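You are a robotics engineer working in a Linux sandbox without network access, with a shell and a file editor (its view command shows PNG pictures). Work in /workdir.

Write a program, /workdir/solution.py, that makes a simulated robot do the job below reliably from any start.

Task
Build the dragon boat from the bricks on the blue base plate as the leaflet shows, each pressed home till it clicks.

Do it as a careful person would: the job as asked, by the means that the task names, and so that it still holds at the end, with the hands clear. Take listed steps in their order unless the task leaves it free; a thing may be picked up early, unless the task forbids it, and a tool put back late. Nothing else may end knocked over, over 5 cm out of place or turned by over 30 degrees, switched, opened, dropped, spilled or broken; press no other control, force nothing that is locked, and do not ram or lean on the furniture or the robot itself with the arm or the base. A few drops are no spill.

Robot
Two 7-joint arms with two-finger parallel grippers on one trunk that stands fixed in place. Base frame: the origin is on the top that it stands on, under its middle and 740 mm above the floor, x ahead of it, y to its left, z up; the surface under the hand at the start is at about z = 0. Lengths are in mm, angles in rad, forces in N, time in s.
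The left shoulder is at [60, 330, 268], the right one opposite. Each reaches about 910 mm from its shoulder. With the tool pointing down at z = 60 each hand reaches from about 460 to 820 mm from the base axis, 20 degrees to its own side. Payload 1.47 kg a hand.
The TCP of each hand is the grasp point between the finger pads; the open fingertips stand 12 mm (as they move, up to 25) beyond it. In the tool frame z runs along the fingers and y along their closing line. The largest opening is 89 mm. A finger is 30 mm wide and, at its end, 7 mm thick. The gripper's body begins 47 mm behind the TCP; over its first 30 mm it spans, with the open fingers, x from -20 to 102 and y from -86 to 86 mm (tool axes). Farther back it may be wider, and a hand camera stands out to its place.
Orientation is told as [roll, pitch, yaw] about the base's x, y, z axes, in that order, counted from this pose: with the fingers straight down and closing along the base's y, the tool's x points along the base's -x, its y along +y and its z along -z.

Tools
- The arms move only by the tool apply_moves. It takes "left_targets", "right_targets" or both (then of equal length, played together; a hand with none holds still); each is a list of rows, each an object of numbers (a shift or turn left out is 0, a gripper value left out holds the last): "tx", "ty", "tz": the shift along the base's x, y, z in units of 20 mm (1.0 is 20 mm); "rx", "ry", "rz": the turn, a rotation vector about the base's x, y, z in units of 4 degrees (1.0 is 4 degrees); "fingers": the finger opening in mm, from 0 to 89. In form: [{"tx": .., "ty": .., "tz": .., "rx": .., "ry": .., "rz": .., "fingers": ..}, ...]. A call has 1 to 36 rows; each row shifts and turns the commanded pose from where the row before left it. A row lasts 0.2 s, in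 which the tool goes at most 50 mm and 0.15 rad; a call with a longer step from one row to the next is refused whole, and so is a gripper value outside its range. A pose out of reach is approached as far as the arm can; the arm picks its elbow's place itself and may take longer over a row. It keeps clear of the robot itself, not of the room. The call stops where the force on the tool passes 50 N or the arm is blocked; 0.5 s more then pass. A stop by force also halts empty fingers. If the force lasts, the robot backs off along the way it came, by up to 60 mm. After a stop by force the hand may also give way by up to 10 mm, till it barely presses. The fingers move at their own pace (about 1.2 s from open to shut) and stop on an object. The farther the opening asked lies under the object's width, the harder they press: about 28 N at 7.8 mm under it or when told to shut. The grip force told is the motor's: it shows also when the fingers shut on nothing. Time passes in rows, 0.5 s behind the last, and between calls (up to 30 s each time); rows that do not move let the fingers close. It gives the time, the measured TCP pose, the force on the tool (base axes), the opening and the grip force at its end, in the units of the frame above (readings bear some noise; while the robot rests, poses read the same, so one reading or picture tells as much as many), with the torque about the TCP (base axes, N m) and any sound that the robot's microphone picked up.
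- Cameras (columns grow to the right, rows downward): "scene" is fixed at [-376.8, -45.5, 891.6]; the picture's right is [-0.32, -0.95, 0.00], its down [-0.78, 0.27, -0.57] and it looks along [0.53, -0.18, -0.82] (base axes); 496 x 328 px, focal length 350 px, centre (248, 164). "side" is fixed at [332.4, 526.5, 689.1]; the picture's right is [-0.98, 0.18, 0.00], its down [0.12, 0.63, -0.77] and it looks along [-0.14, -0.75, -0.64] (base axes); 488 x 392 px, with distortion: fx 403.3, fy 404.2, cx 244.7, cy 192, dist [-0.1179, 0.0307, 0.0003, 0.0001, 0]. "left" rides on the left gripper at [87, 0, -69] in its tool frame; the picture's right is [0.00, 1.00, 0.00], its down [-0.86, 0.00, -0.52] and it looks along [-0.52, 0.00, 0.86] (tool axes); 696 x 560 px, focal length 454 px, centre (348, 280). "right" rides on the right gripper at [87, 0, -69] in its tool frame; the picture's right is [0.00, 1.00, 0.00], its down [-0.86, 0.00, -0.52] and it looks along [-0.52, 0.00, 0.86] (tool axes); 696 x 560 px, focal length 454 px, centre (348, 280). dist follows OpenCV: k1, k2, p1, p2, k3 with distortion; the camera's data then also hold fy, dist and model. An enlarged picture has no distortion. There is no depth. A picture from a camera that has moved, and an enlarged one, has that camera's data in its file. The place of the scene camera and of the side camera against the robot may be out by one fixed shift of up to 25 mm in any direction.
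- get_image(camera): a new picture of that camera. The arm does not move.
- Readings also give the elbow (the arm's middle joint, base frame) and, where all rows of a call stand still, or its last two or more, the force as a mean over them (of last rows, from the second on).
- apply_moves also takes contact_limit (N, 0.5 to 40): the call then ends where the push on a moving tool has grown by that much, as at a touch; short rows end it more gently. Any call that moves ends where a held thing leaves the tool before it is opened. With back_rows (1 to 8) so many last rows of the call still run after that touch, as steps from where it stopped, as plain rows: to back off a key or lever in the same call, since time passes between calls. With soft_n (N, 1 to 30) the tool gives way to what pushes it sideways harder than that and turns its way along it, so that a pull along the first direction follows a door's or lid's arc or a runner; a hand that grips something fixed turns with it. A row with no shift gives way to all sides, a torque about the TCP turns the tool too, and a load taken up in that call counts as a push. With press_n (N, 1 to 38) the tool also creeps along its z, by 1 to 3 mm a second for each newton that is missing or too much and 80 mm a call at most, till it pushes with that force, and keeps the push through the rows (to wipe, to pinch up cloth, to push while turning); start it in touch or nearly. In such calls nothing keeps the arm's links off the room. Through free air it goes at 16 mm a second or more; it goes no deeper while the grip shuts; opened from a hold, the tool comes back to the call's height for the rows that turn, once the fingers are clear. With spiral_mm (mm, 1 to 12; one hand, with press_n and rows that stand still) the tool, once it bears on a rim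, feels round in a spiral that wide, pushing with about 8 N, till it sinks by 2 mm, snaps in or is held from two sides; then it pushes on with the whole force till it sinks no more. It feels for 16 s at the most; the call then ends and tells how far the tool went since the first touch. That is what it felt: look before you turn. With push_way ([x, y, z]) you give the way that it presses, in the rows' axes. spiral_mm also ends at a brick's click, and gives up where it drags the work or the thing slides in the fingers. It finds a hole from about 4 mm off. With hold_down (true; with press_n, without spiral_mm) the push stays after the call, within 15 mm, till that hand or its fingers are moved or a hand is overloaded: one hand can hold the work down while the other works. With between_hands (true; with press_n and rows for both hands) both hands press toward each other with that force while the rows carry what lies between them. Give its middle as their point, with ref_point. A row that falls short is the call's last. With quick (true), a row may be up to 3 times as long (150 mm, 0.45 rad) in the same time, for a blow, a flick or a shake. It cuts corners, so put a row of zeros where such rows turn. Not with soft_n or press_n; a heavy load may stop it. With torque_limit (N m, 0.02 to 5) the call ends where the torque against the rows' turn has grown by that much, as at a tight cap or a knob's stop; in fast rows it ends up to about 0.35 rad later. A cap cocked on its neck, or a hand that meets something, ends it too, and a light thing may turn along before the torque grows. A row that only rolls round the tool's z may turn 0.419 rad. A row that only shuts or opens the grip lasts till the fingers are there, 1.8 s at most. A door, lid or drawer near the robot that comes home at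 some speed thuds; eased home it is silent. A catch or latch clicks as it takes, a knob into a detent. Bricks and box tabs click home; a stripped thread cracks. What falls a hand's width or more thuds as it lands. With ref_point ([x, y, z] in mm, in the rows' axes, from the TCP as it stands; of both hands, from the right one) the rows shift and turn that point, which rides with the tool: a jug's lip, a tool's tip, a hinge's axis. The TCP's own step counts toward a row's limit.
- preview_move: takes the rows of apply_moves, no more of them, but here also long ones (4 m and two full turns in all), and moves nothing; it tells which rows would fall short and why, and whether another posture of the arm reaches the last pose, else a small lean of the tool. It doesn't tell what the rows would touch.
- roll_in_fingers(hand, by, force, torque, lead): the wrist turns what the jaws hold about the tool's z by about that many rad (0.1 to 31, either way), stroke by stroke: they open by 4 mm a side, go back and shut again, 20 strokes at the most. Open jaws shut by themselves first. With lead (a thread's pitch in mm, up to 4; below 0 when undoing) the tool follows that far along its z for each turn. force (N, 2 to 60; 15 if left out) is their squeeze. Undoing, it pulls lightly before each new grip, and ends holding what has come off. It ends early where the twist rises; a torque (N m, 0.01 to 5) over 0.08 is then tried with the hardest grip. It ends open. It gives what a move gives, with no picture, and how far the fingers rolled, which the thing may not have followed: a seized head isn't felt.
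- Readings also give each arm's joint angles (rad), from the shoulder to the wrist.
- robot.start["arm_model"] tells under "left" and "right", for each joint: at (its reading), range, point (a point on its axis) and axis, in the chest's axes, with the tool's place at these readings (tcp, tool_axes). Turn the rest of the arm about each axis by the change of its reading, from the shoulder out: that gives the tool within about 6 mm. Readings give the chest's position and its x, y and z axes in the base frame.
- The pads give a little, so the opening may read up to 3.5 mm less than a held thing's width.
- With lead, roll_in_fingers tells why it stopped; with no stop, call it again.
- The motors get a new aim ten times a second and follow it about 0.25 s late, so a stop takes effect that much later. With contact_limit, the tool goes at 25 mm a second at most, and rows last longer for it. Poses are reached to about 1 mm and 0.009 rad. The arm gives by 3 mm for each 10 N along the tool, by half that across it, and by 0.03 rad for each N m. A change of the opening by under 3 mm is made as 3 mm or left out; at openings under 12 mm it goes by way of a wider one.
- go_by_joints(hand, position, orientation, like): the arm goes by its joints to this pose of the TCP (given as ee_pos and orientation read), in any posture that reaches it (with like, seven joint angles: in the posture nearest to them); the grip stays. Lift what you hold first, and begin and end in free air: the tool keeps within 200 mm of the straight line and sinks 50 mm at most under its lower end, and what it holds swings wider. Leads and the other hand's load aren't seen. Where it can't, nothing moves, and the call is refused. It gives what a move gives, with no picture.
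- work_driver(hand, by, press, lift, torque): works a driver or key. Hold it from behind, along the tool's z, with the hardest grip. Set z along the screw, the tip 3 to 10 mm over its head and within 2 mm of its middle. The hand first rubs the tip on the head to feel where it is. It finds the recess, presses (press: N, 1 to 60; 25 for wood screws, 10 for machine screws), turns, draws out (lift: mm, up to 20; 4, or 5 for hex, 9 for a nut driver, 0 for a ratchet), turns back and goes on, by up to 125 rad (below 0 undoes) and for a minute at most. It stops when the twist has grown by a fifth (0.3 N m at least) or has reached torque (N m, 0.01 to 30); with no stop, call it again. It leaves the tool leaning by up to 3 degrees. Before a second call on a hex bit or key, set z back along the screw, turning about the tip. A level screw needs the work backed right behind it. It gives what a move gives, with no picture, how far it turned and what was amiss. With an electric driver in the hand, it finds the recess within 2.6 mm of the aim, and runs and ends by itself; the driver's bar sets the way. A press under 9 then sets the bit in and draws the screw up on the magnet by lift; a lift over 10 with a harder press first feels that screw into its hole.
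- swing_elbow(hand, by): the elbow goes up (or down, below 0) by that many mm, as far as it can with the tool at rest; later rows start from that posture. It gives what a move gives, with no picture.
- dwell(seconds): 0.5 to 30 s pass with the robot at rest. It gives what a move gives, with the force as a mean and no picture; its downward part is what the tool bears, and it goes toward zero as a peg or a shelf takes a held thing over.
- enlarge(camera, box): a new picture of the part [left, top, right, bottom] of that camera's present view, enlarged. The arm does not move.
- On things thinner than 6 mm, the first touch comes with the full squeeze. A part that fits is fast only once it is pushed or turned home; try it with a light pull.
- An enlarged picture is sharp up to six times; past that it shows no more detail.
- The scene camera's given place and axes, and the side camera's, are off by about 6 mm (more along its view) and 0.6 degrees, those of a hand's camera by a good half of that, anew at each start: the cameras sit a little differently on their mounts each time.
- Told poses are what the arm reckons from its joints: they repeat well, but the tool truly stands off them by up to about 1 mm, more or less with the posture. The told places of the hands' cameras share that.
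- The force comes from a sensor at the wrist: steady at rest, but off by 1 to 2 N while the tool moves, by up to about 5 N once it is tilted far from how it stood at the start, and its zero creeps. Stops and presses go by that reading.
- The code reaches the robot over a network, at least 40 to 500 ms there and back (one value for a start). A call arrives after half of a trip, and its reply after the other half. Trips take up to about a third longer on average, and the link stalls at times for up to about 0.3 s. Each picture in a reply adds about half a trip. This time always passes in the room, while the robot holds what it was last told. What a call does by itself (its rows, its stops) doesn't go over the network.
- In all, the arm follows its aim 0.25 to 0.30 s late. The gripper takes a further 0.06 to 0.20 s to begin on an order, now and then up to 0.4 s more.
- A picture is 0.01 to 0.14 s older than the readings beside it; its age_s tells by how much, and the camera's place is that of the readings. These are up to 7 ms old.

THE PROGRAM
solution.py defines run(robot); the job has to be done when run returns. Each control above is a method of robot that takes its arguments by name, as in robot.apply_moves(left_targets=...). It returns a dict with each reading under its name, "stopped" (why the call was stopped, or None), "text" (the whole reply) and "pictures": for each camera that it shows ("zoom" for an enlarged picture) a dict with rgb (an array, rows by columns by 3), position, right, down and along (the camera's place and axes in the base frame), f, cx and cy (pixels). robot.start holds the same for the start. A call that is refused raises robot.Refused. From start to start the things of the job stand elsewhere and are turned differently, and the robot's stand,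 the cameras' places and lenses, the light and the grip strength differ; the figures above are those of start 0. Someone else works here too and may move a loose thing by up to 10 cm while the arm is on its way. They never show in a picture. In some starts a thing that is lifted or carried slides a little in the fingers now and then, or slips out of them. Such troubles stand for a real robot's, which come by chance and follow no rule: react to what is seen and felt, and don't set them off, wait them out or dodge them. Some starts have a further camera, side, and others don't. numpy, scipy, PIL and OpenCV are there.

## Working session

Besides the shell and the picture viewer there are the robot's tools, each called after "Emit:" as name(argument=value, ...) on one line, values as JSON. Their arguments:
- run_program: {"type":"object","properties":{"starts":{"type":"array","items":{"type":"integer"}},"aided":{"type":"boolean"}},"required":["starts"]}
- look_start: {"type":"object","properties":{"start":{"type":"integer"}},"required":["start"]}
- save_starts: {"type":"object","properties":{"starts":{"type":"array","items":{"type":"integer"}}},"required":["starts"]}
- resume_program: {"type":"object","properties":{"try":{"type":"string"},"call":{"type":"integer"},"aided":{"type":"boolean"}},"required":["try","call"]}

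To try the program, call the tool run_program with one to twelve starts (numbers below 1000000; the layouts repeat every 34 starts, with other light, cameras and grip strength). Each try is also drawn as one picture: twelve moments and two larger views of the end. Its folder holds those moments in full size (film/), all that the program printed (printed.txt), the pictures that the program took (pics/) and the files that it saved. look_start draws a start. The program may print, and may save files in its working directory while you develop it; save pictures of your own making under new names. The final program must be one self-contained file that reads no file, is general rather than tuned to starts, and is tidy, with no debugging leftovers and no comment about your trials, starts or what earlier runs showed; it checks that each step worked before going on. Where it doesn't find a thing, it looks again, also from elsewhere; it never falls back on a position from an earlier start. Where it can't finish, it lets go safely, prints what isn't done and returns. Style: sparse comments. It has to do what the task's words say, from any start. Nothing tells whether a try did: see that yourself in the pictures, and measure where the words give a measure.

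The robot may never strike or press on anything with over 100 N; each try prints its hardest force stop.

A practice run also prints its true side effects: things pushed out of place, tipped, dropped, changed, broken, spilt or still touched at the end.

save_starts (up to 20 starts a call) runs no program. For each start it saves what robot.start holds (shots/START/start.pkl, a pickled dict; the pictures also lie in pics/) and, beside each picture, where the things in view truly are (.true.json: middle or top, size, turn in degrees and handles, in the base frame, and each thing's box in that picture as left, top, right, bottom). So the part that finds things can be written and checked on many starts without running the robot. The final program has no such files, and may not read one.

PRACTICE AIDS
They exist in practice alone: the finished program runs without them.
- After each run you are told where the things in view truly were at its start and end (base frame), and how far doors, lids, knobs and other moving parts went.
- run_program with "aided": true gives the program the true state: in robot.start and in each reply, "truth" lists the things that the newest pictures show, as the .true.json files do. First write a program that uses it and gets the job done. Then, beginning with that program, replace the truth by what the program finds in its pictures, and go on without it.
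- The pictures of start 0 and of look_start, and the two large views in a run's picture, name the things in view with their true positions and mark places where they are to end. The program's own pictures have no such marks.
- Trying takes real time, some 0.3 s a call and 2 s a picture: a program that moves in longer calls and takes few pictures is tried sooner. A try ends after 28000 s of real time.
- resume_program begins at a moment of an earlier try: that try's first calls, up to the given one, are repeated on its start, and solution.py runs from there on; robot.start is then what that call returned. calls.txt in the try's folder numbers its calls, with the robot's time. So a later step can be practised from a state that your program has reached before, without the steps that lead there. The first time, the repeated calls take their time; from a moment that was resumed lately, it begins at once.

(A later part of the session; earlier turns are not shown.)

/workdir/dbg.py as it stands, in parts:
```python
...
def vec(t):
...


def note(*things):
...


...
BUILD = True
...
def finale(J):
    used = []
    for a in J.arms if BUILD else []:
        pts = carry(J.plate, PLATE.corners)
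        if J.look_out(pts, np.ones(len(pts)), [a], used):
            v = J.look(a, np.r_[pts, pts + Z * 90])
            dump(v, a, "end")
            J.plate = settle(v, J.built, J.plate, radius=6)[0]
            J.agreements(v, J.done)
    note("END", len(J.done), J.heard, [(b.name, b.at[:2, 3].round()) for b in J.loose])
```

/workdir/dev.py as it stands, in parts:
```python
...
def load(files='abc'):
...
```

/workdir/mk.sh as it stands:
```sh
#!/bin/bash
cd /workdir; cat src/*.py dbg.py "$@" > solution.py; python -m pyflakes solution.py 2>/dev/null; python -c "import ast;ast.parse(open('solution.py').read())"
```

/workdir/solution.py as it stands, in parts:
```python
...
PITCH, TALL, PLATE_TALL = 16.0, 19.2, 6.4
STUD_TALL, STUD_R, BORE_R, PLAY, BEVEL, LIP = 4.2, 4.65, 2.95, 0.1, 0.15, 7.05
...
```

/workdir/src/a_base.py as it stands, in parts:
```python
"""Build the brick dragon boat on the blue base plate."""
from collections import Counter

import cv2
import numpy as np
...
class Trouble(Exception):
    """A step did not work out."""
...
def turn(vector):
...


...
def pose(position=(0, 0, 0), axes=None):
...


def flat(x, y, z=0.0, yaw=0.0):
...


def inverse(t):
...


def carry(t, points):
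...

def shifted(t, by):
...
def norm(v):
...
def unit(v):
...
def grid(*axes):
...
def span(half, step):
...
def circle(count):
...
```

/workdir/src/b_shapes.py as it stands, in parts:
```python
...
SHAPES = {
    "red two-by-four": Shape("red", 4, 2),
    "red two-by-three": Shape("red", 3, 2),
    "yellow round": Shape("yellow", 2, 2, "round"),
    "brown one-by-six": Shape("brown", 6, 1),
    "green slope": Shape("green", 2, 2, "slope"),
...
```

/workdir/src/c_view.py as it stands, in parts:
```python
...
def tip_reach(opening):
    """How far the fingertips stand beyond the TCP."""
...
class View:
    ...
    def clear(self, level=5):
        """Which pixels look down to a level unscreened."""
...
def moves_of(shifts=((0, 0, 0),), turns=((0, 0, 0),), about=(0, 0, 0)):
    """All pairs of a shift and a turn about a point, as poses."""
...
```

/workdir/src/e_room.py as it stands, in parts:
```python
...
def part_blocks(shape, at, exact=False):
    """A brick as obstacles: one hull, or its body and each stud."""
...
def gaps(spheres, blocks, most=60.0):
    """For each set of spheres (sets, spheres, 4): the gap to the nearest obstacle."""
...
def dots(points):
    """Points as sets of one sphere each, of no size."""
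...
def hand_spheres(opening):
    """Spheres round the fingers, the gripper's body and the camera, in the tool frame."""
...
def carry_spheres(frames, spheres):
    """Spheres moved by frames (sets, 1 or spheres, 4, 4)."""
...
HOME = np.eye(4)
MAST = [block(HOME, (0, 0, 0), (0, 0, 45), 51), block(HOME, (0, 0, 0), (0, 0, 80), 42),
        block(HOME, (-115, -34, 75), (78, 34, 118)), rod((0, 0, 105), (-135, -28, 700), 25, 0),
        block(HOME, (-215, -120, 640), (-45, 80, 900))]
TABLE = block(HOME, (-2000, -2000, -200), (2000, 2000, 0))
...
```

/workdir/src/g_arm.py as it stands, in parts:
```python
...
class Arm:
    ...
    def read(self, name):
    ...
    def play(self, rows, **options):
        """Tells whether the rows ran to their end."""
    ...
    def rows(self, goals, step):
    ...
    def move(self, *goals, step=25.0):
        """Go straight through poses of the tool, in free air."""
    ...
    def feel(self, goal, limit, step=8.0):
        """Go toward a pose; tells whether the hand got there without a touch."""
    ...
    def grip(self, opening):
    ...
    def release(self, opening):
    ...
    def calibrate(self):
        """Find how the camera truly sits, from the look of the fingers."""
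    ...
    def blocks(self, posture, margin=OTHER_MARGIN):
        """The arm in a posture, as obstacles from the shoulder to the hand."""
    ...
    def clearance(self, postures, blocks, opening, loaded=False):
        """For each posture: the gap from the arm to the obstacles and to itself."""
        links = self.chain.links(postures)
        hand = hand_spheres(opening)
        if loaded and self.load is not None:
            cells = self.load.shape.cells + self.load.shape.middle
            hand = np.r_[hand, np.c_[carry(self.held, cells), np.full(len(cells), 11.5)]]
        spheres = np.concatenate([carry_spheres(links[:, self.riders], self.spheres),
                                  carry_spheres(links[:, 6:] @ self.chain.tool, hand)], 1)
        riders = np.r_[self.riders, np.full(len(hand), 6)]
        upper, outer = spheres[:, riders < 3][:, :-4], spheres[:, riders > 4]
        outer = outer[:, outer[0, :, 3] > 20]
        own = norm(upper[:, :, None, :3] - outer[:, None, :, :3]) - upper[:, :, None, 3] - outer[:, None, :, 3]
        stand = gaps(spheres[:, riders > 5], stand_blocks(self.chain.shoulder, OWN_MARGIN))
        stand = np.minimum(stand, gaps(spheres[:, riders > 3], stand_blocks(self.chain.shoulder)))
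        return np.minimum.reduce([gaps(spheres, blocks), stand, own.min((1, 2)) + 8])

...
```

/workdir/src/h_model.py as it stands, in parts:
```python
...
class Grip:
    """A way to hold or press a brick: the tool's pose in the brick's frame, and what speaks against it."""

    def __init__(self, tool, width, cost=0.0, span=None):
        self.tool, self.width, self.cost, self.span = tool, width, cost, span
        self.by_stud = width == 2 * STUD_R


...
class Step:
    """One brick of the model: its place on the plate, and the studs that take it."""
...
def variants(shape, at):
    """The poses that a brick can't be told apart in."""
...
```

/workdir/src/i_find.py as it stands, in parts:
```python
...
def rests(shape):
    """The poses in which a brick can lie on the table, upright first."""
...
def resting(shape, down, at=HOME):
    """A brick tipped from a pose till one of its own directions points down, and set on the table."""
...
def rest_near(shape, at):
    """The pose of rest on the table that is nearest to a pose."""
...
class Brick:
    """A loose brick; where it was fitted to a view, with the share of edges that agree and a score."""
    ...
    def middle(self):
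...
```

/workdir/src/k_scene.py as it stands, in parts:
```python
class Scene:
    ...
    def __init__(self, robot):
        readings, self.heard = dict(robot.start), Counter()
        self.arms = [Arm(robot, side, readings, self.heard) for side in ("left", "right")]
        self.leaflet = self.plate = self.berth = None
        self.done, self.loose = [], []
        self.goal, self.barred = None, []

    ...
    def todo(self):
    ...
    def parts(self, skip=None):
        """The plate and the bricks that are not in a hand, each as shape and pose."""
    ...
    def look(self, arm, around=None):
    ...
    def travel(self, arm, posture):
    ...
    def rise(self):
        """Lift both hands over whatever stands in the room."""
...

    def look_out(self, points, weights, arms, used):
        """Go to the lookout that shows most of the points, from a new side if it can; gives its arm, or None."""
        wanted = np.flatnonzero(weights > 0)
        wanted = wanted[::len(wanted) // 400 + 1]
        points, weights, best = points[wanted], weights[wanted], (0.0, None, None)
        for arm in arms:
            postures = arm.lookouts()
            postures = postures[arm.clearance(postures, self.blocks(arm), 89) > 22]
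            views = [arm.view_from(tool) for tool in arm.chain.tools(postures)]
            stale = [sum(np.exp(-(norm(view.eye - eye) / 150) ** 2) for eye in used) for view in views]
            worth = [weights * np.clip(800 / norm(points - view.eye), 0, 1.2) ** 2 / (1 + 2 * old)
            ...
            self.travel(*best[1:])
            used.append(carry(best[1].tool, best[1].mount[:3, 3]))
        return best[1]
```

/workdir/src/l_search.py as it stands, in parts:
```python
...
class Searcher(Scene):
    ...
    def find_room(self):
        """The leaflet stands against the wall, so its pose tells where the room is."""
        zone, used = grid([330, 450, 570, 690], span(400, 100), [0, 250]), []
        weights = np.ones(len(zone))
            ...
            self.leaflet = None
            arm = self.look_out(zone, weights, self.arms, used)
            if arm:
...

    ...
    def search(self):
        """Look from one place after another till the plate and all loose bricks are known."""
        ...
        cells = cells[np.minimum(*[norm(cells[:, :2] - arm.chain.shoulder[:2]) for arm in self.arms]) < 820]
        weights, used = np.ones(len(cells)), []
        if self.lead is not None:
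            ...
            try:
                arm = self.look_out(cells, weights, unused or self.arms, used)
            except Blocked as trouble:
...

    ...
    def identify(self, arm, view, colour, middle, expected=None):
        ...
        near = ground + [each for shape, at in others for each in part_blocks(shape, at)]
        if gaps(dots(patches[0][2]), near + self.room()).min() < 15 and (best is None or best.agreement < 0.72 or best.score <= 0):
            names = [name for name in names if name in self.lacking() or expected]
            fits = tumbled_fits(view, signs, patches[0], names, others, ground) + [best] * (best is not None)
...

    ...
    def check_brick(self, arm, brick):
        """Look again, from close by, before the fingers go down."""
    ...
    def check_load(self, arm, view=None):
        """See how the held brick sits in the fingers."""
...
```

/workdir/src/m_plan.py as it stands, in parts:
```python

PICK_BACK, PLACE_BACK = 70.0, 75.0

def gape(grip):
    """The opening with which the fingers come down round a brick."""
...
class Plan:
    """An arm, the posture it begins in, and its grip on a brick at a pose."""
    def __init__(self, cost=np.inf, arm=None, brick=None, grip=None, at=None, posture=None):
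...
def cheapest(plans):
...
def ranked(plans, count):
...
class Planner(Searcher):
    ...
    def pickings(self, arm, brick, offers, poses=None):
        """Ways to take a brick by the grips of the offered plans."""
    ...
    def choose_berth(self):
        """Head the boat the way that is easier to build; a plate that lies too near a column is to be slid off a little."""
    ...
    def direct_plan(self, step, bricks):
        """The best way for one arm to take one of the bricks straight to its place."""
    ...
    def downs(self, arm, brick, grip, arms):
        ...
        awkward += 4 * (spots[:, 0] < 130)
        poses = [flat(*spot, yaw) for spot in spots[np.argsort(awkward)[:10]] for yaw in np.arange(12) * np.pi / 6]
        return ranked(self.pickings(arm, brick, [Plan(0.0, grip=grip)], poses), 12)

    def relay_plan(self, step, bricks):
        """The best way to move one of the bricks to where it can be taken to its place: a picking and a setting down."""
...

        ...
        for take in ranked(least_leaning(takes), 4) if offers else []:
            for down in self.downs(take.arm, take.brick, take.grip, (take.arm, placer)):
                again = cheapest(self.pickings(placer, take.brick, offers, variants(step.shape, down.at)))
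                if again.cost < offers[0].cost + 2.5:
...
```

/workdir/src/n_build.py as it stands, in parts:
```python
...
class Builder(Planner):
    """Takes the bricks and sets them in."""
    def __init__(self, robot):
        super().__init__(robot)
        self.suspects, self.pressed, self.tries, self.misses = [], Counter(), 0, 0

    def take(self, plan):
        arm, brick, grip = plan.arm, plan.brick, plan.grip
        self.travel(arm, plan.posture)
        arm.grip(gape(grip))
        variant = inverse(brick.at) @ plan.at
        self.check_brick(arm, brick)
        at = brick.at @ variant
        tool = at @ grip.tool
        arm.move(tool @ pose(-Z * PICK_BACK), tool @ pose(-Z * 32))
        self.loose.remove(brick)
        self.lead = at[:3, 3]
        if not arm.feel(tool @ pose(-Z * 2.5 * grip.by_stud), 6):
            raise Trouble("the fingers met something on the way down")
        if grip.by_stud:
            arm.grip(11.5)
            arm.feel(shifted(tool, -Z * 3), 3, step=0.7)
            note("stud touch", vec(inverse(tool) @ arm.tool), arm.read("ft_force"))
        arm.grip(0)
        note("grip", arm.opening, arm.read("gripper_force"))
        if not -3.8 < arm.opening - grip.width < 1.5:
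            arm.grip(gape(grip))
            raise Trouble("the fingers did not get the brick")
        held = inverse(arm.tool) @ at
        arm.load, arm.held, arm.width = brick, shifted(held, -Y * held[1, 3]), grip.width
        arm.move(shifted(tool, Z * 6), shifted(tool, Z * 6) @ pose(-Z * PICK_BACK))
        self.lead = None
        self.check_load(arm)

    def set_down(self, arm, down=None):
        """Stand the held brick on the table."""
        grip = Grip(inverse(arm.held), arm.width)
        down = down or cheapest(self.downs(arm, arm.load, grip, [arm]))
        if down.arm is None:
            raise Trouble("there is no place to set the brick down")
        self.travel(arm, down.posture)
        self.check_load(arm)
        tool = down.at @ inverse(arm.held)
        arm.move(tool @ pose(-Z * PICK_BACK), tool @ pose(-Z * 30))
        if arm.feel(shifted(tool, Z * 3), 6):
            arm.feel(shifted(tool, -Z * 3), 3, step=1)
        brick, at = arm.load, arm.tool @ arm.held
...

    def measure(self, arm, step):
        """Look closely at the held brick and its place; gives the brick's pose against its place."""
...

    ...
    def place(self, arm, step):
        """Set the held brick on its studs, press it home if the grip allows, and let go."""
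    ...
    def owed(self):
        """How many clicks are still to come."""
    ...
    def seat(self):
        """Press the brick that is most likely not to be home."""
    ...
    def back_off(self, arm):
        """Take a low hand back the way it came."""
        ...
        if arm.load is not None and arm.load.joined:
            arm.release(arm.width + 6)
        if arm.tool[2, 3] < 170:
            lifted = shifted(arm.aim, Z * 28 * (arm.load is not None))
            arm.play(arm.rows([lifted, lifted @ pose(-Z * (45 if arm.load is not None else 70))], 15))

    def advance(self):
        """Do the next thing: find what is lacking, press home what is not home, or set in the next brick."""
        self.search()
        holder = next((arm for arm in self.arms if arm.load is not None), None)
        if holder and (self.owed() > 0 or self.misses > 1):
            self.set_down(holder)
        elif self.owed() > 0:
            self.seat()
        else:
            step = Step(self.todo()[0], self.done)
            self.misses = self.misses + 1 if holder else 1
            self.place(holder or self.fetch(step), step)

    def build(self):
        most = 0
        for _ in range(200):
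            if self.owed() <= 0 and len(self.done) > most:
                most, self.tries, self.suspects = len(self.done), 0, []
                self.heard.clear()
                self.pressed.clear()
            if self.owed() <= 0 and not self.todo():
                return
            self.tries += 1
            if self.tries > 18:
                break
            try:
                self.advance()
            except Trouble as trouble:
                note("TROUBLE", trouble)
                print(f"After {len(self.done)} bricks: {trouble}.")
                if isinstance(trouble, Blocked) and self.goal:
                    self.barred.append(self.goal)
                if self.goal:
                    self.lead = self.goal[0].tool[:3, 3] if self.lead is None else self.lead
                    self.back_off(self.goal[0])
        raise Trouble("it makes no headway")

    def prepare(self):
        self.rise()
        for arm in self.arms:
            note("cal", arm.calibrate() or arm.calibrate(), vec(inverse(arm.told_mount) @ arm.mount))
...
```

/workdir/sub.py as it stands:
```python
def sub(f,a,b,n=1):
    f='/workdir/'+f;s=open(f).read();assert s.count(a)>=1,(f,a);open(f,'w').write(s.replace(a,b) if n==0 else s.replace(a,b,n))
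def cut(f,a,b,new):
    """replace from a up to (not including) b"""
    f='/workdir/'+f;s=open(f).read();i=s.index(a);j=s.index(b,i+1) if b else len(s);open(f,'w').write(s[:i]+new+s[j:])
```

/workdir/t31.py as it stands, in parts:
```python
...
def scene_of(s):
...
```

```bash
cd /workdir && cat > src/j_turn.py <<'E'


def turns_left(shape, down):
    """How often a brick that lies with one of its own directions down must be taken and turned to stand upright."""
    if down[2] < -0.9:
        return 0
    return 2 if down[2] > 0.9 or (shape.half[0] > 40 and abs(down[1]) > 0.7) else 1


def closings(shape, down):
    """The lines along which a lying brick can be gripped, each with the width and the points that both pads would bear on."""
    if shape.form == "round":
        lines = [unit(np.cross(down, Z))] if norm(down[:2]) > 0.15 else circle(8)[:4]
        return [(line, 2 * shape.half[0], np.arange(1, TALL, 0.5)[:, None] * Z) for line in lines]
    xs, ys = (span(half - 1, 2) for half in shape.half)
    side = grid(xs, [0], np.arange(1, TALL, 2))
    found = [(X, 2 * shape.half[0], grid([0], ys, np.arange(1, LIP if shape.form == "slope" else TALL, 2))),
             (Y, 2 * shape.half[1], side[(side @ shape.planes[:, :3].T + shape.planes[:, 3]).max(1) < 0])]
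    if shape.half[0] > 40:
        found.append((Z, TALL + STUD_TALL, grid(span(44, 0.5), [0], [(TALL + STUD_TALL) / 2])))
    return [(line, width, core) for line, width, core in found if width < 70 and abs(line @ down) < 0.6]


def tippings(shape, line):
    """Ways to let go of a brick held along a level line: what points down then, what once it lies, and how far it sinks."""
    first = X if abs(line[2]) > 0.5 else -Z
    downs = np.array([turn(line * angle) @ first for angle in np.arange(72) * np.pi / 36])
    heights = ((shape.outline - shape.corners.mean(0)) @ downs.T).max(0)
    found = []
    for rest in range(72):
        slopes = {way: (np.diff(heights[(rest + way * np.arange(20)) % 72]) > 0).argmin() for way in (1, -1)}
        if min(slopes.values()) >= 2:
            tips = [0] + [way * count for way in slopes for count in (3, 5, 7, 9) if count + 3 <= slopes[way]]
            found += [(downs[(rest + tip) % 72], downs[rest], heights[(rest + tip) % 72] - heights[rest]) for tip in tips]
    return found


def lean_cost(axes):
    """What speaks against a tool that points so, given in the room's axes."""
    lean = np.arctan2(axes[2, 0], -axes[2, 2])
    return 2 * abs(lean) + 6 * max(0, lean - 0.7) + 10 * max(0, -lean - 0.3)


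def turning_grips(brick, blocks):
    """Ways to take a brick however it lies, each with a way to let it go that brings it nearer to standing upright."""
    shape, at, found = brick.shape, brick.at, []
    left = 3 if brick.propped else turns_left(shape, -at[2, :3])
    shifts = moves_of(grid(span(48, 4), [0], span(42, 2)))
    for line, width, core in closings(shape, -at[2, :3]):
        hand, tip = hand_spheres(width + 15), tip_reach(width)
        hand = np.r_[hand, hand_spheres(width)[:12]]
        releases = [each for each in tippings(shape, line) if turns_left(shape, each[1]) <= left]
        for side, lean in grid([1, -1], np.arange(-0.6, 1.5, 0.1)):
            across = side * line
            along = turn(across * lean) @ unit(across * (across @ at[2, :3]) - at[2, :3])
            centre = pose(core.mean(0), np.c_[np.cross(across, along), across, along])
            on_pad = np.abs(carry(inverse(centre), core) - shifts[:, None, :3, 3] - Z * (tip - 13)) < [12, 1, 9.5]
            shares = np.minimum(1, on_pad.all(2).sum(1) / min(len(core), 50))
            reaches = carry(inverse(centre), shape.corners)[:, 2].min() - shifts[:, 2, 3]
            tools, shares = (values[(shares > 0.3) & (reaches > -40)] for values in (centre @ shifts, shares))
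            spheres = carry_spheres(tools[:, None], hand)
            room = gaps(spheres, [(inverse(at) @ frame, *size) for frame, *size in blocks + [TABLE]], 20)
            for down, rest, sinking in releases if len(tools) else []:
                level = resting(shape, down)
                least = np.minimum(room, (carry(level, spheres[..., :3])[..., 2] - hand[:, 3]).min(1))
                costs = np.where(least > 1.5, 3 * (1 - shares) + 4 * np.exp(-least.clip(0) / 2.5), np.inf)
                tool, turns = tools[costs.argmin()], turns_left(shape, rest)
                cost = costs.min() + lean_cost(at @ tool) + lean_cost(level @ tool) + 0.6 * sinking
                if np.isfinite(cost):
                    found.append(Grip(tool, width, cost + 20 * turns + 10 * (turns == left), tipping=(down, rest)))
    return found
E
python - <<'E'
from sub import *
sub('src/h_model.py','''    def __init__(self, tool, width, cost=0.0, span=None):
        self.tool, self.width, self.cost, self.span = tool, width, cost, span
''','''    def __init__(self, tool, width, cost=0.0, span=None, tipping=None):
        self.tool, self.width, self.cost, self.span, self.tipping = tool, width, cost, span, tipping
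''')
sub('src/g_arm.py','''        return np.minimum.reduce([gaps(spheres, blocks), stand, own.min((1, 2)) + 8])''','''        low = gaps(spheres[:, :len(self.riders)], [TABLE])
        return np.minimum.reduce([gaps(spheres, blocks), stand, low, own.min((1, 2)) + 8])''')
sub('src/m_plan.py','''        poses = [flat(*spot, yaw) for spot in spots[np.argsort(awkward)[:10]] for yaw in np.arange(12) * np.pi / 6]
''','''        level = resting(brick.shape, grip.tipping[0]) if grip.tipping else HOME
        poses = [flat(*spot[:2], HOVER, yaw) @ level for spot in spots[np.argsort(awkward)[:10]] for yaw in np.arange(12) * np.pi / 6]
''')
sub('src/m_plan.py','PICK_BACK, PLACE_BACK = 70.0, 75.0','PICK_BACK, PLACE_BACK, HOVER = 70.0, 75.0, 12.0')
sub('src/m_plan.py','variants(step.shape, down.at)))','variants(step.shape, shifted(down.at, -Z * HOVER))))')
open('src/m_plan.py','a').write('''
    def turn_plan(self, brick):
        """The best way to take up a fallen brick and set it down nearer to upright: a picking and a setting down."""
        near = [each for each in self.blocks(self.arms[0], skip=brick) if gaps(dots([brick.middle]), [each], 200)[0] < 200]
        offers = [Plan(grip.cost, grip=grip) for grip in turning_grips(brick, near)]
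        takes = [plan for arm in self.arms for plan in self.pickings(arm, brick, offers, [brick.at])]
        best = Plan(), None
        for take in ranked(takes, 40):
            if take.cost < best[0].cost - 1.5:
                down = cheapest(self.downs(take.arm, brick, take.grip, self.arms[:] if take.cost < 20 else [take.arm]))
                take.cost += down.cost
                best = min(best, (take, down), key=lambda pair: pair[0].cost)
        return best
''')
E
sed -i 's/self.arms\[:\] if take.cost < 20 else \[take.arm\]/[take.arm]/' src/m_plan.py
cat t14.py | head -40; cat devv.py | head -12
cat > t38.py <<'E'
from t35 import *
rnd=np.random.default_rng(int(sys.argv[1]))
for name,sh in SHAPES.items():
  for rest in rests(sh)[1:5]:
    s=int(rnd.choice([x for x in range(34) if x!=25]));J=scene_of(s);b=J.loose[rnd.integers(13)];J.loose.remove(b)
    b=Brick(name,flat(*b.at[:2,3],0,rnd.uniform(0,6.3))@rest);out=[];t0=time.time()
    for k in range(4):
        if b.ready: break
        J.loose.append(b);take,down=J.turn_plan(b);J.loose.remove(b)
        if not take.arm: out.append('NONE');break
        g=take.grip;ln=lambda T:np.arctan2(T[2,0],-T[2,2])
        out.append('w%.0f %.1f>%.1f res%.0f c%.0f'%(g.width,ln(b.at@g.tool),ln(down.at@g.tool),np.degrees(np.arccos(np.clip(g.tipping[0]@g.tipping[1],-1,1))),take.cost))
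        b=Brick(name,rest_near(sh,resting(sh,g.tipping[1],down.at)))
    print(name[:16],(-rest[2,:3]).round(1),s,'|'.join(out),'%.0fs'%(time.time()-t0))
E
timeout 570 python t38.py 0
```

```text
from devv import *
import ov
class FakeRobot:
    def __init__(s,st): s.start=st
def from_truth(J,T):
    for t in T:
        at=flat(*t['centre'][:2],0,np.radians(t['yaw']))
        if 'plate' in t['name']: J.plate=at
        elif 'leaflet' in t['name']: J.leaflet=at
        elif t['name'] in NAMES and not any(norm(b.at[:3,3]-at[:3,3])<5 for b in J.loose): J.loose.append(Brick(NAMES[t['name']],at))
def setq(a,q): a.readings[a.side+'_joint angles']=q
def go(J,a,q):
    o=J.other(a);txt=''
    if np.abs(o.joints-o.rest).max()>.1:
        if o.route(o.rest,J.blocks(o)+a.blocks(a.joints)) is None: txt+='!r'
        setq(o,o.rest)
    r=a.route(q,J.blocks(a));txt+='!' if r is None else '^'*(len(r)-1)
    setq(a,q);return txt
if __name__=='__main__':
  for s in map(int,sys.argv[1:]):
    if s==25: continue
    st=pickle.load(open(f'shots/{s}/start.pkl','rb'));J=Planner(FakeRobot(st));from_truth(J,ov.truth(s));t0=time.time();out=[]
    for a in J.arms: setq(a,a.rest)
    J.choose_berth(model_steps());J.plate=J.berth
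    for step in model_steps():
        bricks=[b for b in J.loose if b.name==step.name]
        if not bricks: out.append('none');J.built.append((step.shape,step.at));continue
        p=J.direct_plan(step,bricks);txt=''
        ln=lambda g:f'/{np.arcsin(g.tool[2,0]):.1f}'.replace('0.','.') if abs(g.tool[2,0])>.1 else ''
        if p.cost>8:
            r,down=J.relay_plan(step,bricks);txt=f'({p.cost:.0f})'
            if r.cost<p.cost: txt+=go(J,r.arm,r.posture)+go(J,r.arm,down.posture);r.brick.at=down.at;txt+=f'{r.arm.side[0]}{ln(r.grip)}>';p=J.direct_plan(step,bricks)
        if p.arm: txt+=go(J,p.arm,p.posture)+go(J,p.arm,cheapest(J.placings(step,[p.grip],[p.arm])).posture)
        out.append(txt+(f'{p.arm.side[0].upper()}{p.cost:.0f}'+ln(p.grip) if p.arm else 'FAIL'))
        J.loose.remove(p.brick or bricks[0]);J.built.append((step.shape,step.at))
        if step.overhung: p=cheapest(J.placings(step,step.pinches()));out.append(f'pinch{p.cost:.0f}'+(go(J,p.arm,p.posture) if p.arm else 'FAIL'))
    print(s,' '.join(out).replace('^',''),f'{time.time()-t0:.0f}s',flush=True)
import dev,pickle,time,sys
globals().update(dev.load('abcdefghijklmnop'))
np.set_printoptions(precision=2,suppress=True,linewidth=200)
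MOUNT0=pose([87,0,-69],np.array([[0,1,0],[-0.8556,0,-0.5176],[-0.5176,0,0.8556]]).T)
def camof(p):
    return pose(p['position'],Rotation.from_matrix(np.c_[p['right'],p['down'],p['along']]).as_matrix())
def toolof(last,h): return pose(last[h+'_ee_pos'],Rotation.from_euler('xyz',last[h+'_orientation']).as_matrix()@DOWN)
def mk(d):
    return View(d['pic'],camof(d['pic']),toolof(d['last'],d['hand']),d['last'][d['hand']+'_opening'])
NAMES={'red two-by-four brick':'red two-by-four','red two-by-three brick':'red two-by-three','yellow round brick':'yellow round','brown one-by-six brick':'brown one-by-six','green two-by-two sloped brick':'green slope','green two-by-two brick':'green two-by-two','green two-by-three brick':'green two-by-three','orange two-by-two sloped brick':'orange slope','white round brick':'white round'}
def draw(v,sets,box=None,k=3):
    im=cv2.resize(v.rgb[...,::-1],None,fx=k,fy=k,interpolation=cv2.INTER_CUBIC)
red two-by-four [-0. -0.  1.] 29 w64 -0.2>0.7 res0 c22|w64 -0.3>0.7 res35 c7 4s
red two-by-four [-0.  1. -0.] 10 w64 0.7>-0.3 res35 c7 1s
red two-by-four [-1. -0. -0.] 5 w32 -0.3>1.0 res15 c10 1s
red two-by-three [-0. -0.  1.] 16 w48 -0.2>0.7 res0 c23|w48 -0.3>0.7 res35 c6 4s
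red two-by-three [-0.  1. -0.] 20 w48 0.7>-0.3 res35 c7 1s
red two-by-three [-1. -0. -0.] 9 w32 -0.3>1.0 res15 c8 1s
yellow round [-0. -0.  1.] 13 w32 1.0>-0.3 res15 c29|w32 -0.3>0.5 res45 c8 3s
yellow round [-0.  1. -0.] 26 w32 -0.0>0.8 res45 c9 1s
yellow round [-0.4  0.9 -0. ] 2 w32 -0.0>0.8 res45 c10 1s
yellow round [-0.7  0.7 -0. ] 2 w32 -0.2>-0.2 res0 c35|w32 0.5>-0.3 res45 c8 1s
brown one-by-six [-0. -0.  1.] 13 w16 -0.3>1.3 res0 c27|w16 -0.4>1.2 res0 c11 4s
brown one-by-six [-0.  1. -0.] 0 w23 -0.0>1.6 res0 c30|w16 -0.4>1.2 res0 c8 3s
brown one-by-six [-1. -0. -0.] 8 w16 1.3>-0.3 res0 c8 2s
green slope [-0. -0.  1.] 15 w32 -0.2>0.7 res0 c22|w32 0.7>-0.3 res35 c7 3s
green slope [-0.  1. -0.] 12 w32 0.3>1.1 res45 c19 1s
green slope [-1. -0. -0.] 28 w32 -0.3>0.5 res45 c8 1s
green slope [-0. -1. -0.] 29 w32 -0.1>0.7 res45 c8 1s
green two-by-two [-0. -0.  1.] 28 w32 0.7>-0.2 res0 c23|w32 0.4>1.2 res45 c12 3s
green two-by-two [-0.  1. -0.] 13 w32 -0.3>0.7 res35 c7 1s
green two-by-thr [-0. -0.  1.] 2 NONE 1s
green two-by-thr [-0.  1. -0.] 22 w48 0.7>-0.3 res35 c7 1s
green two-by-thr [-1. -0. -0.] 23 w32 1.2>-0.4 res0 c8 1s
orange slope [-0. -0.  1.] 26 w32 -0.3>0.6 res0 c23|w32 0.7>-0.1 res45 c8 2s
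orange slope [-0.  1. -0.] 8 w32 -0.3>0.5 res45 c8 1s
orange slope [-1. -0. -0.] 1 w32 0.7>-0.3 res35 c7 1s
orange slope [-0. -1. -0.] 13 w32 0.7>-0.1 res45 c8 1s
white round [-0. -0.  1.] 27 w16 0.7>-0.1 res45 c27|w16 -0.0>1.1 res25 c10 2s
white round [-0.  1. -0.] 22 NONE 0s
```

```bash
cd /workdir && python - <<'E'
from sub import *
sub('src/j_turn.py','''        if min(slopes.values()) >= 2:
''','''        if min(slopes.values()) > 0 and rest_near(shape, resting(shape, downs[rest]))[2, :3] @ downs[rest] < -0.998:
''')
sub('t38.py',"if not take.arm: out.append('NONE');break","""if not take.arm:
            near=J.blocks(J.arms[0],skip=b);gs=turning_grips(b,near);tk=[len(J.pickings(a,b,[Plan(g.cost,grip=g) for g in gs],[b.at])) for a in J.arms]
            out.append(f'NONE {b.middle.round()} {carry(inverse(J.leaflet),b.middle).round()} grips {len(gs)} takes {tk}');break""")
sub('t38.py',"    print(name[:16]","    if 'NONE' in out[-1] or len(sys.argv)<3 or len(out)>2: print(name[:16]")
E
(timeout 280 python t38.py 0 | head -40 | cut -c1-150 | grep -e NONE -e '-0.  1.\]') & (for k in 1 2 3 4; do timeout 140 python t38.py $k q; done) ; wait
```

```text
red two-by-four [-0. -0.  1.] 29 w64 -0.3>1.0 res15 c26|w64 0.3>1.1 res45 c12 4s
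red two-by-three [-0. -0.  1.] 16 w32 -0.3>1.3 res0 c27|w32 -0.3>1.0 res15 c8 4s
yellow round [-0. -0.  1.] 13 w32 1.0>-0.3 res15 c29|w32 -0.3>0.5 res45 c8 3s
brown one-by-six [-0. -0.  1.] 13 w16 -0.3>1.3 res0 c27|w16 -0.4>1.2 res0 c11 4s
green slope [-0. -0.  1.] 15 w32 -0.1>-0.2 res35 c24|w32 -0.5>1.2 res45 c16 3s
green two-by-two [-0. -0.  1.] 28 w32 1.0>-0.3 res15 c27|w32 0.4>1.2 res45 c12 3s
green two-by-thr [-0. -0.  1.] 2 NONE [ 159. -286.   14.] [ -13. -448.   14.] grips 0 takes [0, 0] 3s
orange slope [-0. -0.  1.] 26 w32 0.7>0.0 res0 c24|w32 -0.0>0.0 res0 c30|w32 -0.0>0.0 res0 c30|w32 -0.0>0.0 res0 c30 5s
white round [-0. -0.  1.] 27 w16 0.7>-0.1 res45 c27|w16 -0.0>1.1 res25 c10 2s
white round [-0.  1. -0.] 22 NONE [106.  20.   8.] [ 346. -354.    8.] grips 0 takes [0, 0] 1s
brown one-by-six [-0.  1. -0.] 16 NONE [ 79. 155.   8.] [-410. -221.    8.] grips 172 takes [0, 0] 2s
green slope [-0. -0.  1.] 9 w32 0.4>-0.3 res0 c24|w32 -0.0>0.0 res0 c30|w32 -0.5>1.2 res45 c15 3s
green slope [-0.  1. -0.] 23 NONE [ 99. -14.  16.] [ -37. -481.   16.] grips 39 takes [0, 0] 1s
orange slope [-0. -0.  1.] 11 w32 0.4>-0.3 res0 c23|w32 -0.0>0.0 res0 c30|w32 -0.5>1.2 res45 c15 4s
white round [-0.  1. -0.] 11 w16 -0.1>-0.1 res0 c34|w16 -0.0>-0.0 res0 c31|w16 -0.0>1.1 res25 c9 1s
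yellow round [-0.4  0.9 -0. ] 31 NONE [ 127. -221.   16.] [ -98. -432.   16.] grips 0 takes [0, 0] 1s
orange slope [-1. -0. -0.] 8 NONE [114. 236.  16.] [-294. -472.   16.] grips 207 takes [0, 0] 1s
yellow round [-0.7  0.7 -0. ] 21 NONE [ 180. -357.   16.] [  70. -503.   16.] grips 0 takes [0, 0] 1s
green slope [-0. -0.  1.] 8 w32 -0.2>-0.3 res35 c27|w32 -0.0>0.0 res0 c30|w32 -0.0>0.0 res0 c30|w32 -0.0>0.0 res0 c30 5s
white round [-0. -0.  1.] 7 w16 0.7>-0.1 res45 c27|w16 -0.0>0.0 res0 c31|w16 -0.0>1.1 res25 c9 3s
```

```bash
cd /workdir && python - <<'E'
from sub import *
cut('src/j_turn.py','def closings(','def lean_cost','''def closings(shape, down):
    """The lines along which a lying brick can be gripped: line, width, points for the pads to bear on, and how many will do."""
    if shape.form == "round":
        lines = [unit(np.cross(down, Z))] if norm(down[:2]) > 0.15 else circle(8)[:4]
        found = [(line, 2 * shape.half[0], np.arange(1, TALL)[:, None] * Z, 18) for line in lines]
    else:
        xs, ys = (span(half - 1, 2) for half in shape.half)
        side = grid(xs, [0], np.arange(1, TALL, 2))
        found = [(X, 2 * shape.half[0], grid([0], ys, np.arange(1, LIP if shape.form == "slope" else TALL, 2)), 45),
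                 (Y, 2 * shape.half[1], side[(side @ shape.planes[:, :3].T + shape.planes[:, 3]).max(1) < 0], 50)]
    found.append((Z, TALL + STUD_TALL, shape.studs * [1, 1, 0.5], 2))
    return [each for each in found if each[1] < 70 and abs(each[0] @ down) < 0.6]


def tippings(shape, line):
    """Ways to let go of a brick held along a level line: what points down then, what once it lies, and the risk."""
    first = X if abs(line[2]) > 0.5 else -Z
    downs = np.array([turn(line * angle) @ first for angle in np.arange(72) * np.pi / 36])
    heights = ((shape.outline - ([-2.5, 0, 9.5] if shape.form == "slope" else [0, 0, 11.5])) @ downs.T).max(0)
    if shape.form == "round" and first is X:
        return [(down, down, 0.0) for down in downs[::9]]
    found = []
    for rest in range(72):
        climbs = {way: (np.diff(heights[(rest + way * np.arange(20)) % 72]) > 0).argmin() for way in (1, -1)}
        if min(climbs.values()) > 0 and rest_near(shape, resting(shape, downs[rest]))[2, :3] @ downs[rest] < -0.998:
            found.append((downs[rest], downs[rest], 0.0))
            found += [(downs[(rest + way * count) % 72], downs[rest], 0.5 * count + 6 / (climb - count))
                      for way, climb in climbs.items() for count in range(climb - 2, 1, -2)]
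    return found


''')
sub('src/j_turn.py','for line, width, core in closings(shape, -at[2, :3]):','for line, width, core, enough in closings(shape, -at[2, :3]):')
sub('src/j_turn.py','/ min(len(core), 50))','/ enough)')
sub('src/j_turn.py','for down, rest, sinking in','for down, rest, risk in')
sub('src/j_turn.py','+ 0.6 * sinking','+ risk')
sub('src/m_plan.py','        return ranked(self.pickings(arm, brick, [Plan(0.0, grip=grip)], poses), 12)','        return self.pickings(arm, brick, [Plan(0.0, grip=grip)], poses)')
sub('src/m_plan.py','for down in self.downs(take.arm, take.brick, take.grip, (take.arm, placer)):','for down in ranked(self.downs(take.arm, take.brick, take.grip, (take.arm, placer)), 12):')
cut('src/m_plan.py','    def turn_plan(',None,'''    def turnings(self, brick, at, count=None):
        """Ways to take a fallen brick that lies at a pose, so that it can be set down nearer to upright."""
        near = MAST + self.room() + [each for part in self.parts(brick) for each in part_blocks(*part)]
        offers = [Plan(grip.cost, grip=grip) for grip in turning_grips(Brick(brick.name, at), near)]
        return ranked(offers, count)

    def turn_plan(self, brick):
        """The best way to take up a fallen brick and set it down again: a picking and a setting down."""
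        offers = self.turnings(brick, brick.at)
        best, downs = Plan(), []
        for take in ranked([plan for arm in self.arms for plan in self.pickings(arm, brick, offers, [brick.at])], 40):
            if take.cost < best.cost - 1.5:
                found = self.downs(take.arm, brick, take.grip, [take.arm])
                take.cost += cheapest(found).cost
                if take.cost < best.cost:
                    best, downs = take, ranked(found, 50)
        if downs and turns_left(brick.shape, best.grip.tipping[1]):
            rests_after = [resting(brick.shape, best.grip.tipping[1], down.at) for down in downs]
            offers = self.turnings(brick, rests_after[0], 10)
            for down, at in zip(downs, rests_after):
                down.cost += min(99, *[cheapest(self.pickings(arm, brick, offers, [at])).cost for arm in self.arms])
        return best, cheapest(downs)
''')
sub('t38.py','near=J.blocks(J.arms[0],skip=b);gs=turning_grips(b,near)','gs=[p.grip for p in J.turnings(b,b.at)]')
sub('t38.py','rests(sh)[1:5]','rests(sh)[1:4]+rests(sh)[5:6]')
E
(timeout 400 python t38.py 0 | cut -c1-150 >a.txt; timeout 170 python t38.py 5 q >>a.txt) & (for k in 1 2 3 4; do timeout 140 python t38.py $k q; done >b.txt) ; wait; cat a.txt; echo; cat b.txt
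```

```text
red two-by-four [-0. -0.  1.] 29 w32 1.2>-0.9 res60 c24 4s
red two-by-four [-0.  1. -0.] 10 w64 -0.3>0.8 res25 c7 2s
red two-by-four [-1. -0. -0.] 5 w32 -0.3>0.7 res30 c7 3s
red two-by-three [-0. -0.  1.] 16 w32 -0.3>1.3 res0 c27|w32 -0.3>0.8 res25 c6 12s
red two-by-three [-0.  1. -0.] 20 w48 0.8>-0.3 res25 c7 3s
red two-by-three [-1. -0. -0.] 9 w32 -0.3>0.8 res25 c6 4s
yellow round [-0. -0.  1.] 13 w32 1.1>-0.3 res10 c30|w32 -0.3>0.8 res25 c7 7s
yellow round [-0.  1. -0.] 26 w32 0.1>1.1 res35 c11 1s
yellow round [-0.4  0.9 -0. ] 2 w32 -0.0>1.0 res35 c11 1s
yellow round [-0.9  0.4  0. ] 2 w32 0.2>1.2 res35 c15 1s
brown one-by-six [-0. -0.  1.] 13 w16 -0.4>1.6 res65 c22 3s
brown one-by-six [-0.  1. -0.] 0 w23 -0.3>1.3 res0 c30|w16 -0.3>0.8 res25 c7 6s
brown one-by-six [-1. -0. -0.] 8 w16 -0.3>0.7 res35 c6 3s
green slope [-0. -0.  1.] 15 w32 -0.0>-0.3 res25 c25|w32 -0.3>1.2 res55 c16 6s
green slope [-0.  1. -0.] 12 w32 0.3>1.0 res50 c20 1s
green slope [-1. -0. -0.] 28 w32 -0.3>0.8 res25 c9 2s
green slope [ 0.6 -0.   0.8] 29 w32 -0.3>1.2 res55 c16 2s
green two-by-two [-0. -0.  1.] 28 w32 1.0>-0.6 res0 c29|w32 -0.3>0.8 res25 c7 9s
green two-by-two [-0.  1. -0.] 13 w32 -0.3>0.8 res25 c7 3s
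green two-by-thr [-0. -0.  1.] 2 w48 -0.5>1.1 res0 c30|w48 -0.3>0.8 res25 c7 9s
green two-by-thr [-0.  1. -0.] 22 w48 0.7>-0.3 res35 c8 3s
green two-by-thr [-1. -0. -0.] 23 w32 -0.3>0.8 res25 c7 3s
orange slope [-0. -0.  1.] 26 w32 0.7>0.0 res0 c23|w32 -0.3>1.2 res55 c16 6s
orange slope [-0.  1. -0.] 8 w32 -0.3>0.7 res30 c9 1s
orange slope [-1. -0. -0.] 1 w32 0.7>-0.3 res35 c7 2s
orange slope [ 0.6 -0.   0.8] 13 w32 -0.3>1.2 res55 c16 2s
white round [-0. -0.  1.] 27 w16 0.7>-0.2 res40 c30|w16 -0.0>1.1 res25 c13 5s
white round [-0.  1. -0.] 22 NONE [106.  20.   8.] [ 346. -354.    8.] grips 0 takes [0, 0] 1s
```

```bash
cd /workdir && python - <<'E'
from sub import *
cut('src/j_turn.py','            found += [(downs[(rest + way * count) % 72]','    return found\n\n\ndef lean_cost','''            for way, climb in climbs.items():
                for count in range(climb - 2, 1, -2):
                    tipped = (rest + way * count) % 72
                    risk = 0.25 * count + 0.5 * (heights[tipped] - heights[rest]) + 6 / (climb - count)
                    found.append((downs[tipped], downs[rest], risk))
''')
sub('src/j_turn.py','''        lines = [unit(np.cross(down, Z))] if norm(down[:2]) > 0.15 else circle(8)[:4]
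''','''        lines = [turn(Z * roll) @ unit(np.cross(down, Z)) for roll in (0, -0.4, 0.4)] if norm(down[:2]) > 0.15 else circle(8)[:4]
''')
cut('src/n_build.py','    def take(self, plan):','    def measure(','''    def take(self, plan):
        arm, brick, grip = plan.arm, plan.brick, plan.grip
        self.travel(arm, plan.posture)
        arm.grip(gape(grip))
        variant = inverse(brick.at) @ plan.at
        self.check_brick(arm, brick)
        at = brick.at @ variant
        tool = at @ grip.tool
        arm.move(tool @ pose(-Z * PICK_BACK), tool @ pose(-Z * 32))
        self.loose.remove(brick)
        self.lead = at[:3, 3]
        if not arm.feel(tool @ pose(-Z * 2.5 * grip.by_stud), 6) and norm((arm.tool - tool)[:3, 3]) > 2.5:
            raise Trouble("the fingers met something on the way down")
        if grip.by_stud:
            arm.grip(11.5)
            arm.feel(shifted(tool, -Z * 3), 3, step=0.7)
            note("stud touch", vec(inverse(tool) @ arm.tool), arm.read("ft_force"))
        arm.grip(0)
        note("grip", arm.opening, arm.read("gripper_force"))
        if not -3.8 < arm.opening - grip.width < 1.5:
            arm.grip(gape(grip))
            raise Trouble("the fingers did not get the brick")
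        held = inverse(arm.tool) @ at
        arm.load, arm.width, brick.tipping = brick, grip.width, grip.tipping
        arm.held = shifted(held, Y * (inverse(grip.tool) - held)[1, 3])
        lifted = shifted(tool, Z * (30 if grip.tipping else 6))
        arm.move(lifted, lifted @ pose(-Z * (PICK_BACK - 25 * bool(grip.tipping))))
        self.lead = None
        self.check_load(arm)

    def set_down(self, arm, down=None):
        """Set the held brick on the table."""
        brick = arm.load
        grip = Grip(inverse(arm.held), arm.width, tipping=brick.tipping)
        down = down or cheapest(self.downs(arm, brick, grip, [arm]))
        if down.arm is None:
            raise Trouble("there is no place to set the brick down")
        self.travel(arm, down.posture)
        self.check_load(arm)
        tool = down.at @ inverse(arm.held)
        arm.move(tool @ pose(-Z * PICK_BACK), tool @ pose(-Z * 15))
        if arm.feel(shifted(tool, Z * (3 - HOVER)), 6):
            arm.feel(shifted(tool, Z * (-3 - HOVER)), 2.5, step=1)
        at = resting(brick.shape, brick.tipping[1] if brick.tipping else -Z, arm.tool @ arm.held)
        note("down", vec(arm.tool @ arm.held), arm.read("ft_force"))
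        arm.release(gape(grip))
        self.loose.append(Brick(brick.name, rest_near(brick.shape, at)))
        arm.move(arm.aim @ pose(-Z * PICK_BACK))

    def right(self, brick):
        """Take up a fallen brick and set it down nearer to upright."""
        take, down = self.turn_plan(brick)
        if take.arm is None:
            self.loose.remove(brick)
            self.lead = brick.middle
            raise Trouble("no hand can take up the fallen brick")
        note("TURN", brick.name, take.arm.side, take.cost, take.grip.width, vec(take.at @ take.grip.tool), vec(down.at @ take.grip.tool), take.grip.tipping)
        self.take(take)
        self.set_down(take.arm, down)

    def fetch(self, step):
        """Get a step's brick into a hand that can set it in, by way of another spot if need be."""
        for relays in range(3):
            bricks = [brick for brick in self.loose if brick.name == step.name]
            plan = self.direct_plan(step, bricks)
            relay, down = self.relay_plan(step, bricks) if plan.cost > 8 + 20 * relays else (Plan(), None)
            if relay.cost + 1.5 < plan.cost:
                note("RELAY", relay.arm.side, relay.cost, plan.cost, vec(relay.grip.tool))
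                self.take(relay)
                self.set_down(relay.arm, down)
            elif plan.arm:
                note("STEP", step.name, plan.arm.side, plan.cost, vec(plan.grip.tool))
                self.take(plan)
                return plan.arm
        raise Trouble("no hand can bring the brick to its place")

''')
cut('src/n_build.py','    def advance(self):',None,'''    def advance(self):
        """Do the next thing: find what is lacking, right what has fallen, press home what is not, or set in a brick."""
        self.prepare()
        holder = next((arm for arm in self.arms if arm.load is not None), None)
        fallen = [brick for brick in self.loose if not brick.ready]
        if holder and (self.owed() > 0 or self.misses > 1 or holder.load.tipping):
            self.set_down(holder)
        elif fallen and not holder:
            self.right(max(fallen, key=lambda brick: brick.middle[2]))
        elif self.owed() > 0:
            self.seat()
        else:
            step = Step(self.todo()[0], self.done)
            self.misses = self.misses + 1 if holder else 1
            self.place(holder or self.fetch(step), step)

    def prepare(self):
        if self.leaflet is None:
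            self.rise()
            for arm in self.arms:
                if not (arm.calibrate() or arm.calibrate()):
                    print(f"The {arm.side} camera is taken as told.")
                note("cal", vec(inverse(arm.told_mount) @ arm.mount))
            self.find_room()
        self.search()
        if self.berth is None:
            self.choose_berth()

    def build(self):
        """Go on till all bricks have clicked; tells whether they did."""
        most, tries = 0, 0
        while self.todo() or self.owed() > 0:
            tries += 1
            if tries > 20:
                return False
            try:
                self.advance()
            except Trouble as trouble:
                note("TROUBLE", trouble)
                print(f"After {len(self.done)} bricks: {trouble}.")
                if isinstance(trouble, Blocked) and self.goal:
                    self.barred.append(self.goal)
                if self.goal:
                    self.lead = self.goal[0].tool[:3, 3] if self.lead is None else self.lead
                    self.back_off(self.goal[0])
            if self.owed() <= 0 and len(self.done) > most:
                most, tries, self.suspects = len(self.done), 0, []
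                for record in (self.heard, self.pressed, self.used):
                    record.clear()
        return True

    def clear_hands(self):
        for arm in self.arms:
            for action in [self.set_down] * (arm.load is not None) + [self.rest]:
                for _ in range(3):
                    try:
                        action(arm)
                        break
                    except Trouble:
                        self.back_off(arm)
                    if arm.load is None and action == self.set_down:
                        break


def run(robot):
    builder = Builder(robot)
    finished = builder.build()
    builder.clear_hands()
    if finished:
        print("The dragon boat is built: all bricks have clicked home.")
    else:
        print(f"Not finished. Not set in: {', '.join(name for name, *_ in builder.todo()) or 'none'}. "
              f"Set in but not clicked home: {max(0, builder.owed())}.")
    finale(builder)
''')
sub('src/n_build.py','self.suspects, self.pressed, self.tries, self.misses = [], Counter(), 0, 0','self.suspects, self.pressed, self.misses = [], Counter(), 0')
sub('src/n_build.py','''            lifted = shifted(arm.aim, Z * 28 * (arm.load is not None))
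            arm.play(arm.rows([lifted, lifted @ pose(-Z * (45 if arm.load is not None else 70))], 15))
''','''            lifted = shifted(arm.aim, Z * 28 * (arm.load is not None))
            with suppress(Trouble):
                arm.play(arm.rows([lifted, lifted @ pose(-Z * (45 if arm.load is not None else 70))], 15))
''')
sub('src/n_build.py','''            arm.release(arm.width + 6)
        if arm.tool[2, 3] < 170:''','''            arm.release(arm.width + 6)
        if arm.tool[2, 3] < 170:''')
sub('src/a_base.py','from collections import Counter\n','from collections import Counter\nfrom contextlib import suppress\n')
sub('src/k_scene.py','self.goal, self.barred = None, []','self.goal, self.barred, self.used = None, [], []')
sub('src/k_scene.py','def look_out(self, points, weights, arms, used):','def look_out(self, points, weights, arms):')
sub('src/k_scene.py','for eye in used)','for eye in self.used)')
sub('src/k_scene.py','            used.append(','            self.used.append(')
sub('src/l_search.py','zone, used = grid([330, 450, 570, 690], span(400, 100), [0, 250]), []','zone = grid([330, 450, 570, 690], span(400, 100), [0, 250])')
sub('src/l_search.py','self.look_out(zone, weights, self.arms, used)','self.look_out(zone, weights, self.arms)')
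sub('src/l_search.py','weights, used = np.ones(len(cells)), []','weights = np.ones(len(cells))')
sub('src/l_search.py','unused or self.arms, used)','unused or self.arms)')
sub('src/l_search.py','''        if gaps(dots(patches[0][2]), near + self.room()).min() < 15 and (best is None or best.agreement < 0.72 or best.score <= 0):
''','''        crowded = gaps(dots(patches[0][2]), near + self.room()).min() < 15
        if (crowded or self.lead is not None) and (best is None or best.agreement < (0.72 if crowded else 0.6) or best.score <= 0):
''')
sub('dbg.py','''    used = []
    for a in J.arms if BUILD else []:''','''    for a in J.arms[:1] if J.done else []:''')
sub('dbg.py',', [a], used)',', J.arms)')
sub('dbg.py','''            v = J.look(a,''','''            a = J.goal[0]
            v = J.look(a,''')
E
(for k in 1 2; do timeout 280 python -u t38.py $k q; done >a.txt) & (for k in 3 4; do timeout 280 python -u t38.py $k q; done >b.txt) ; wait; cat a.txt b.txt
```

```text
(no output)
```

```bash
cd /workdir
./mk.sh
```

```text
(no output)
```

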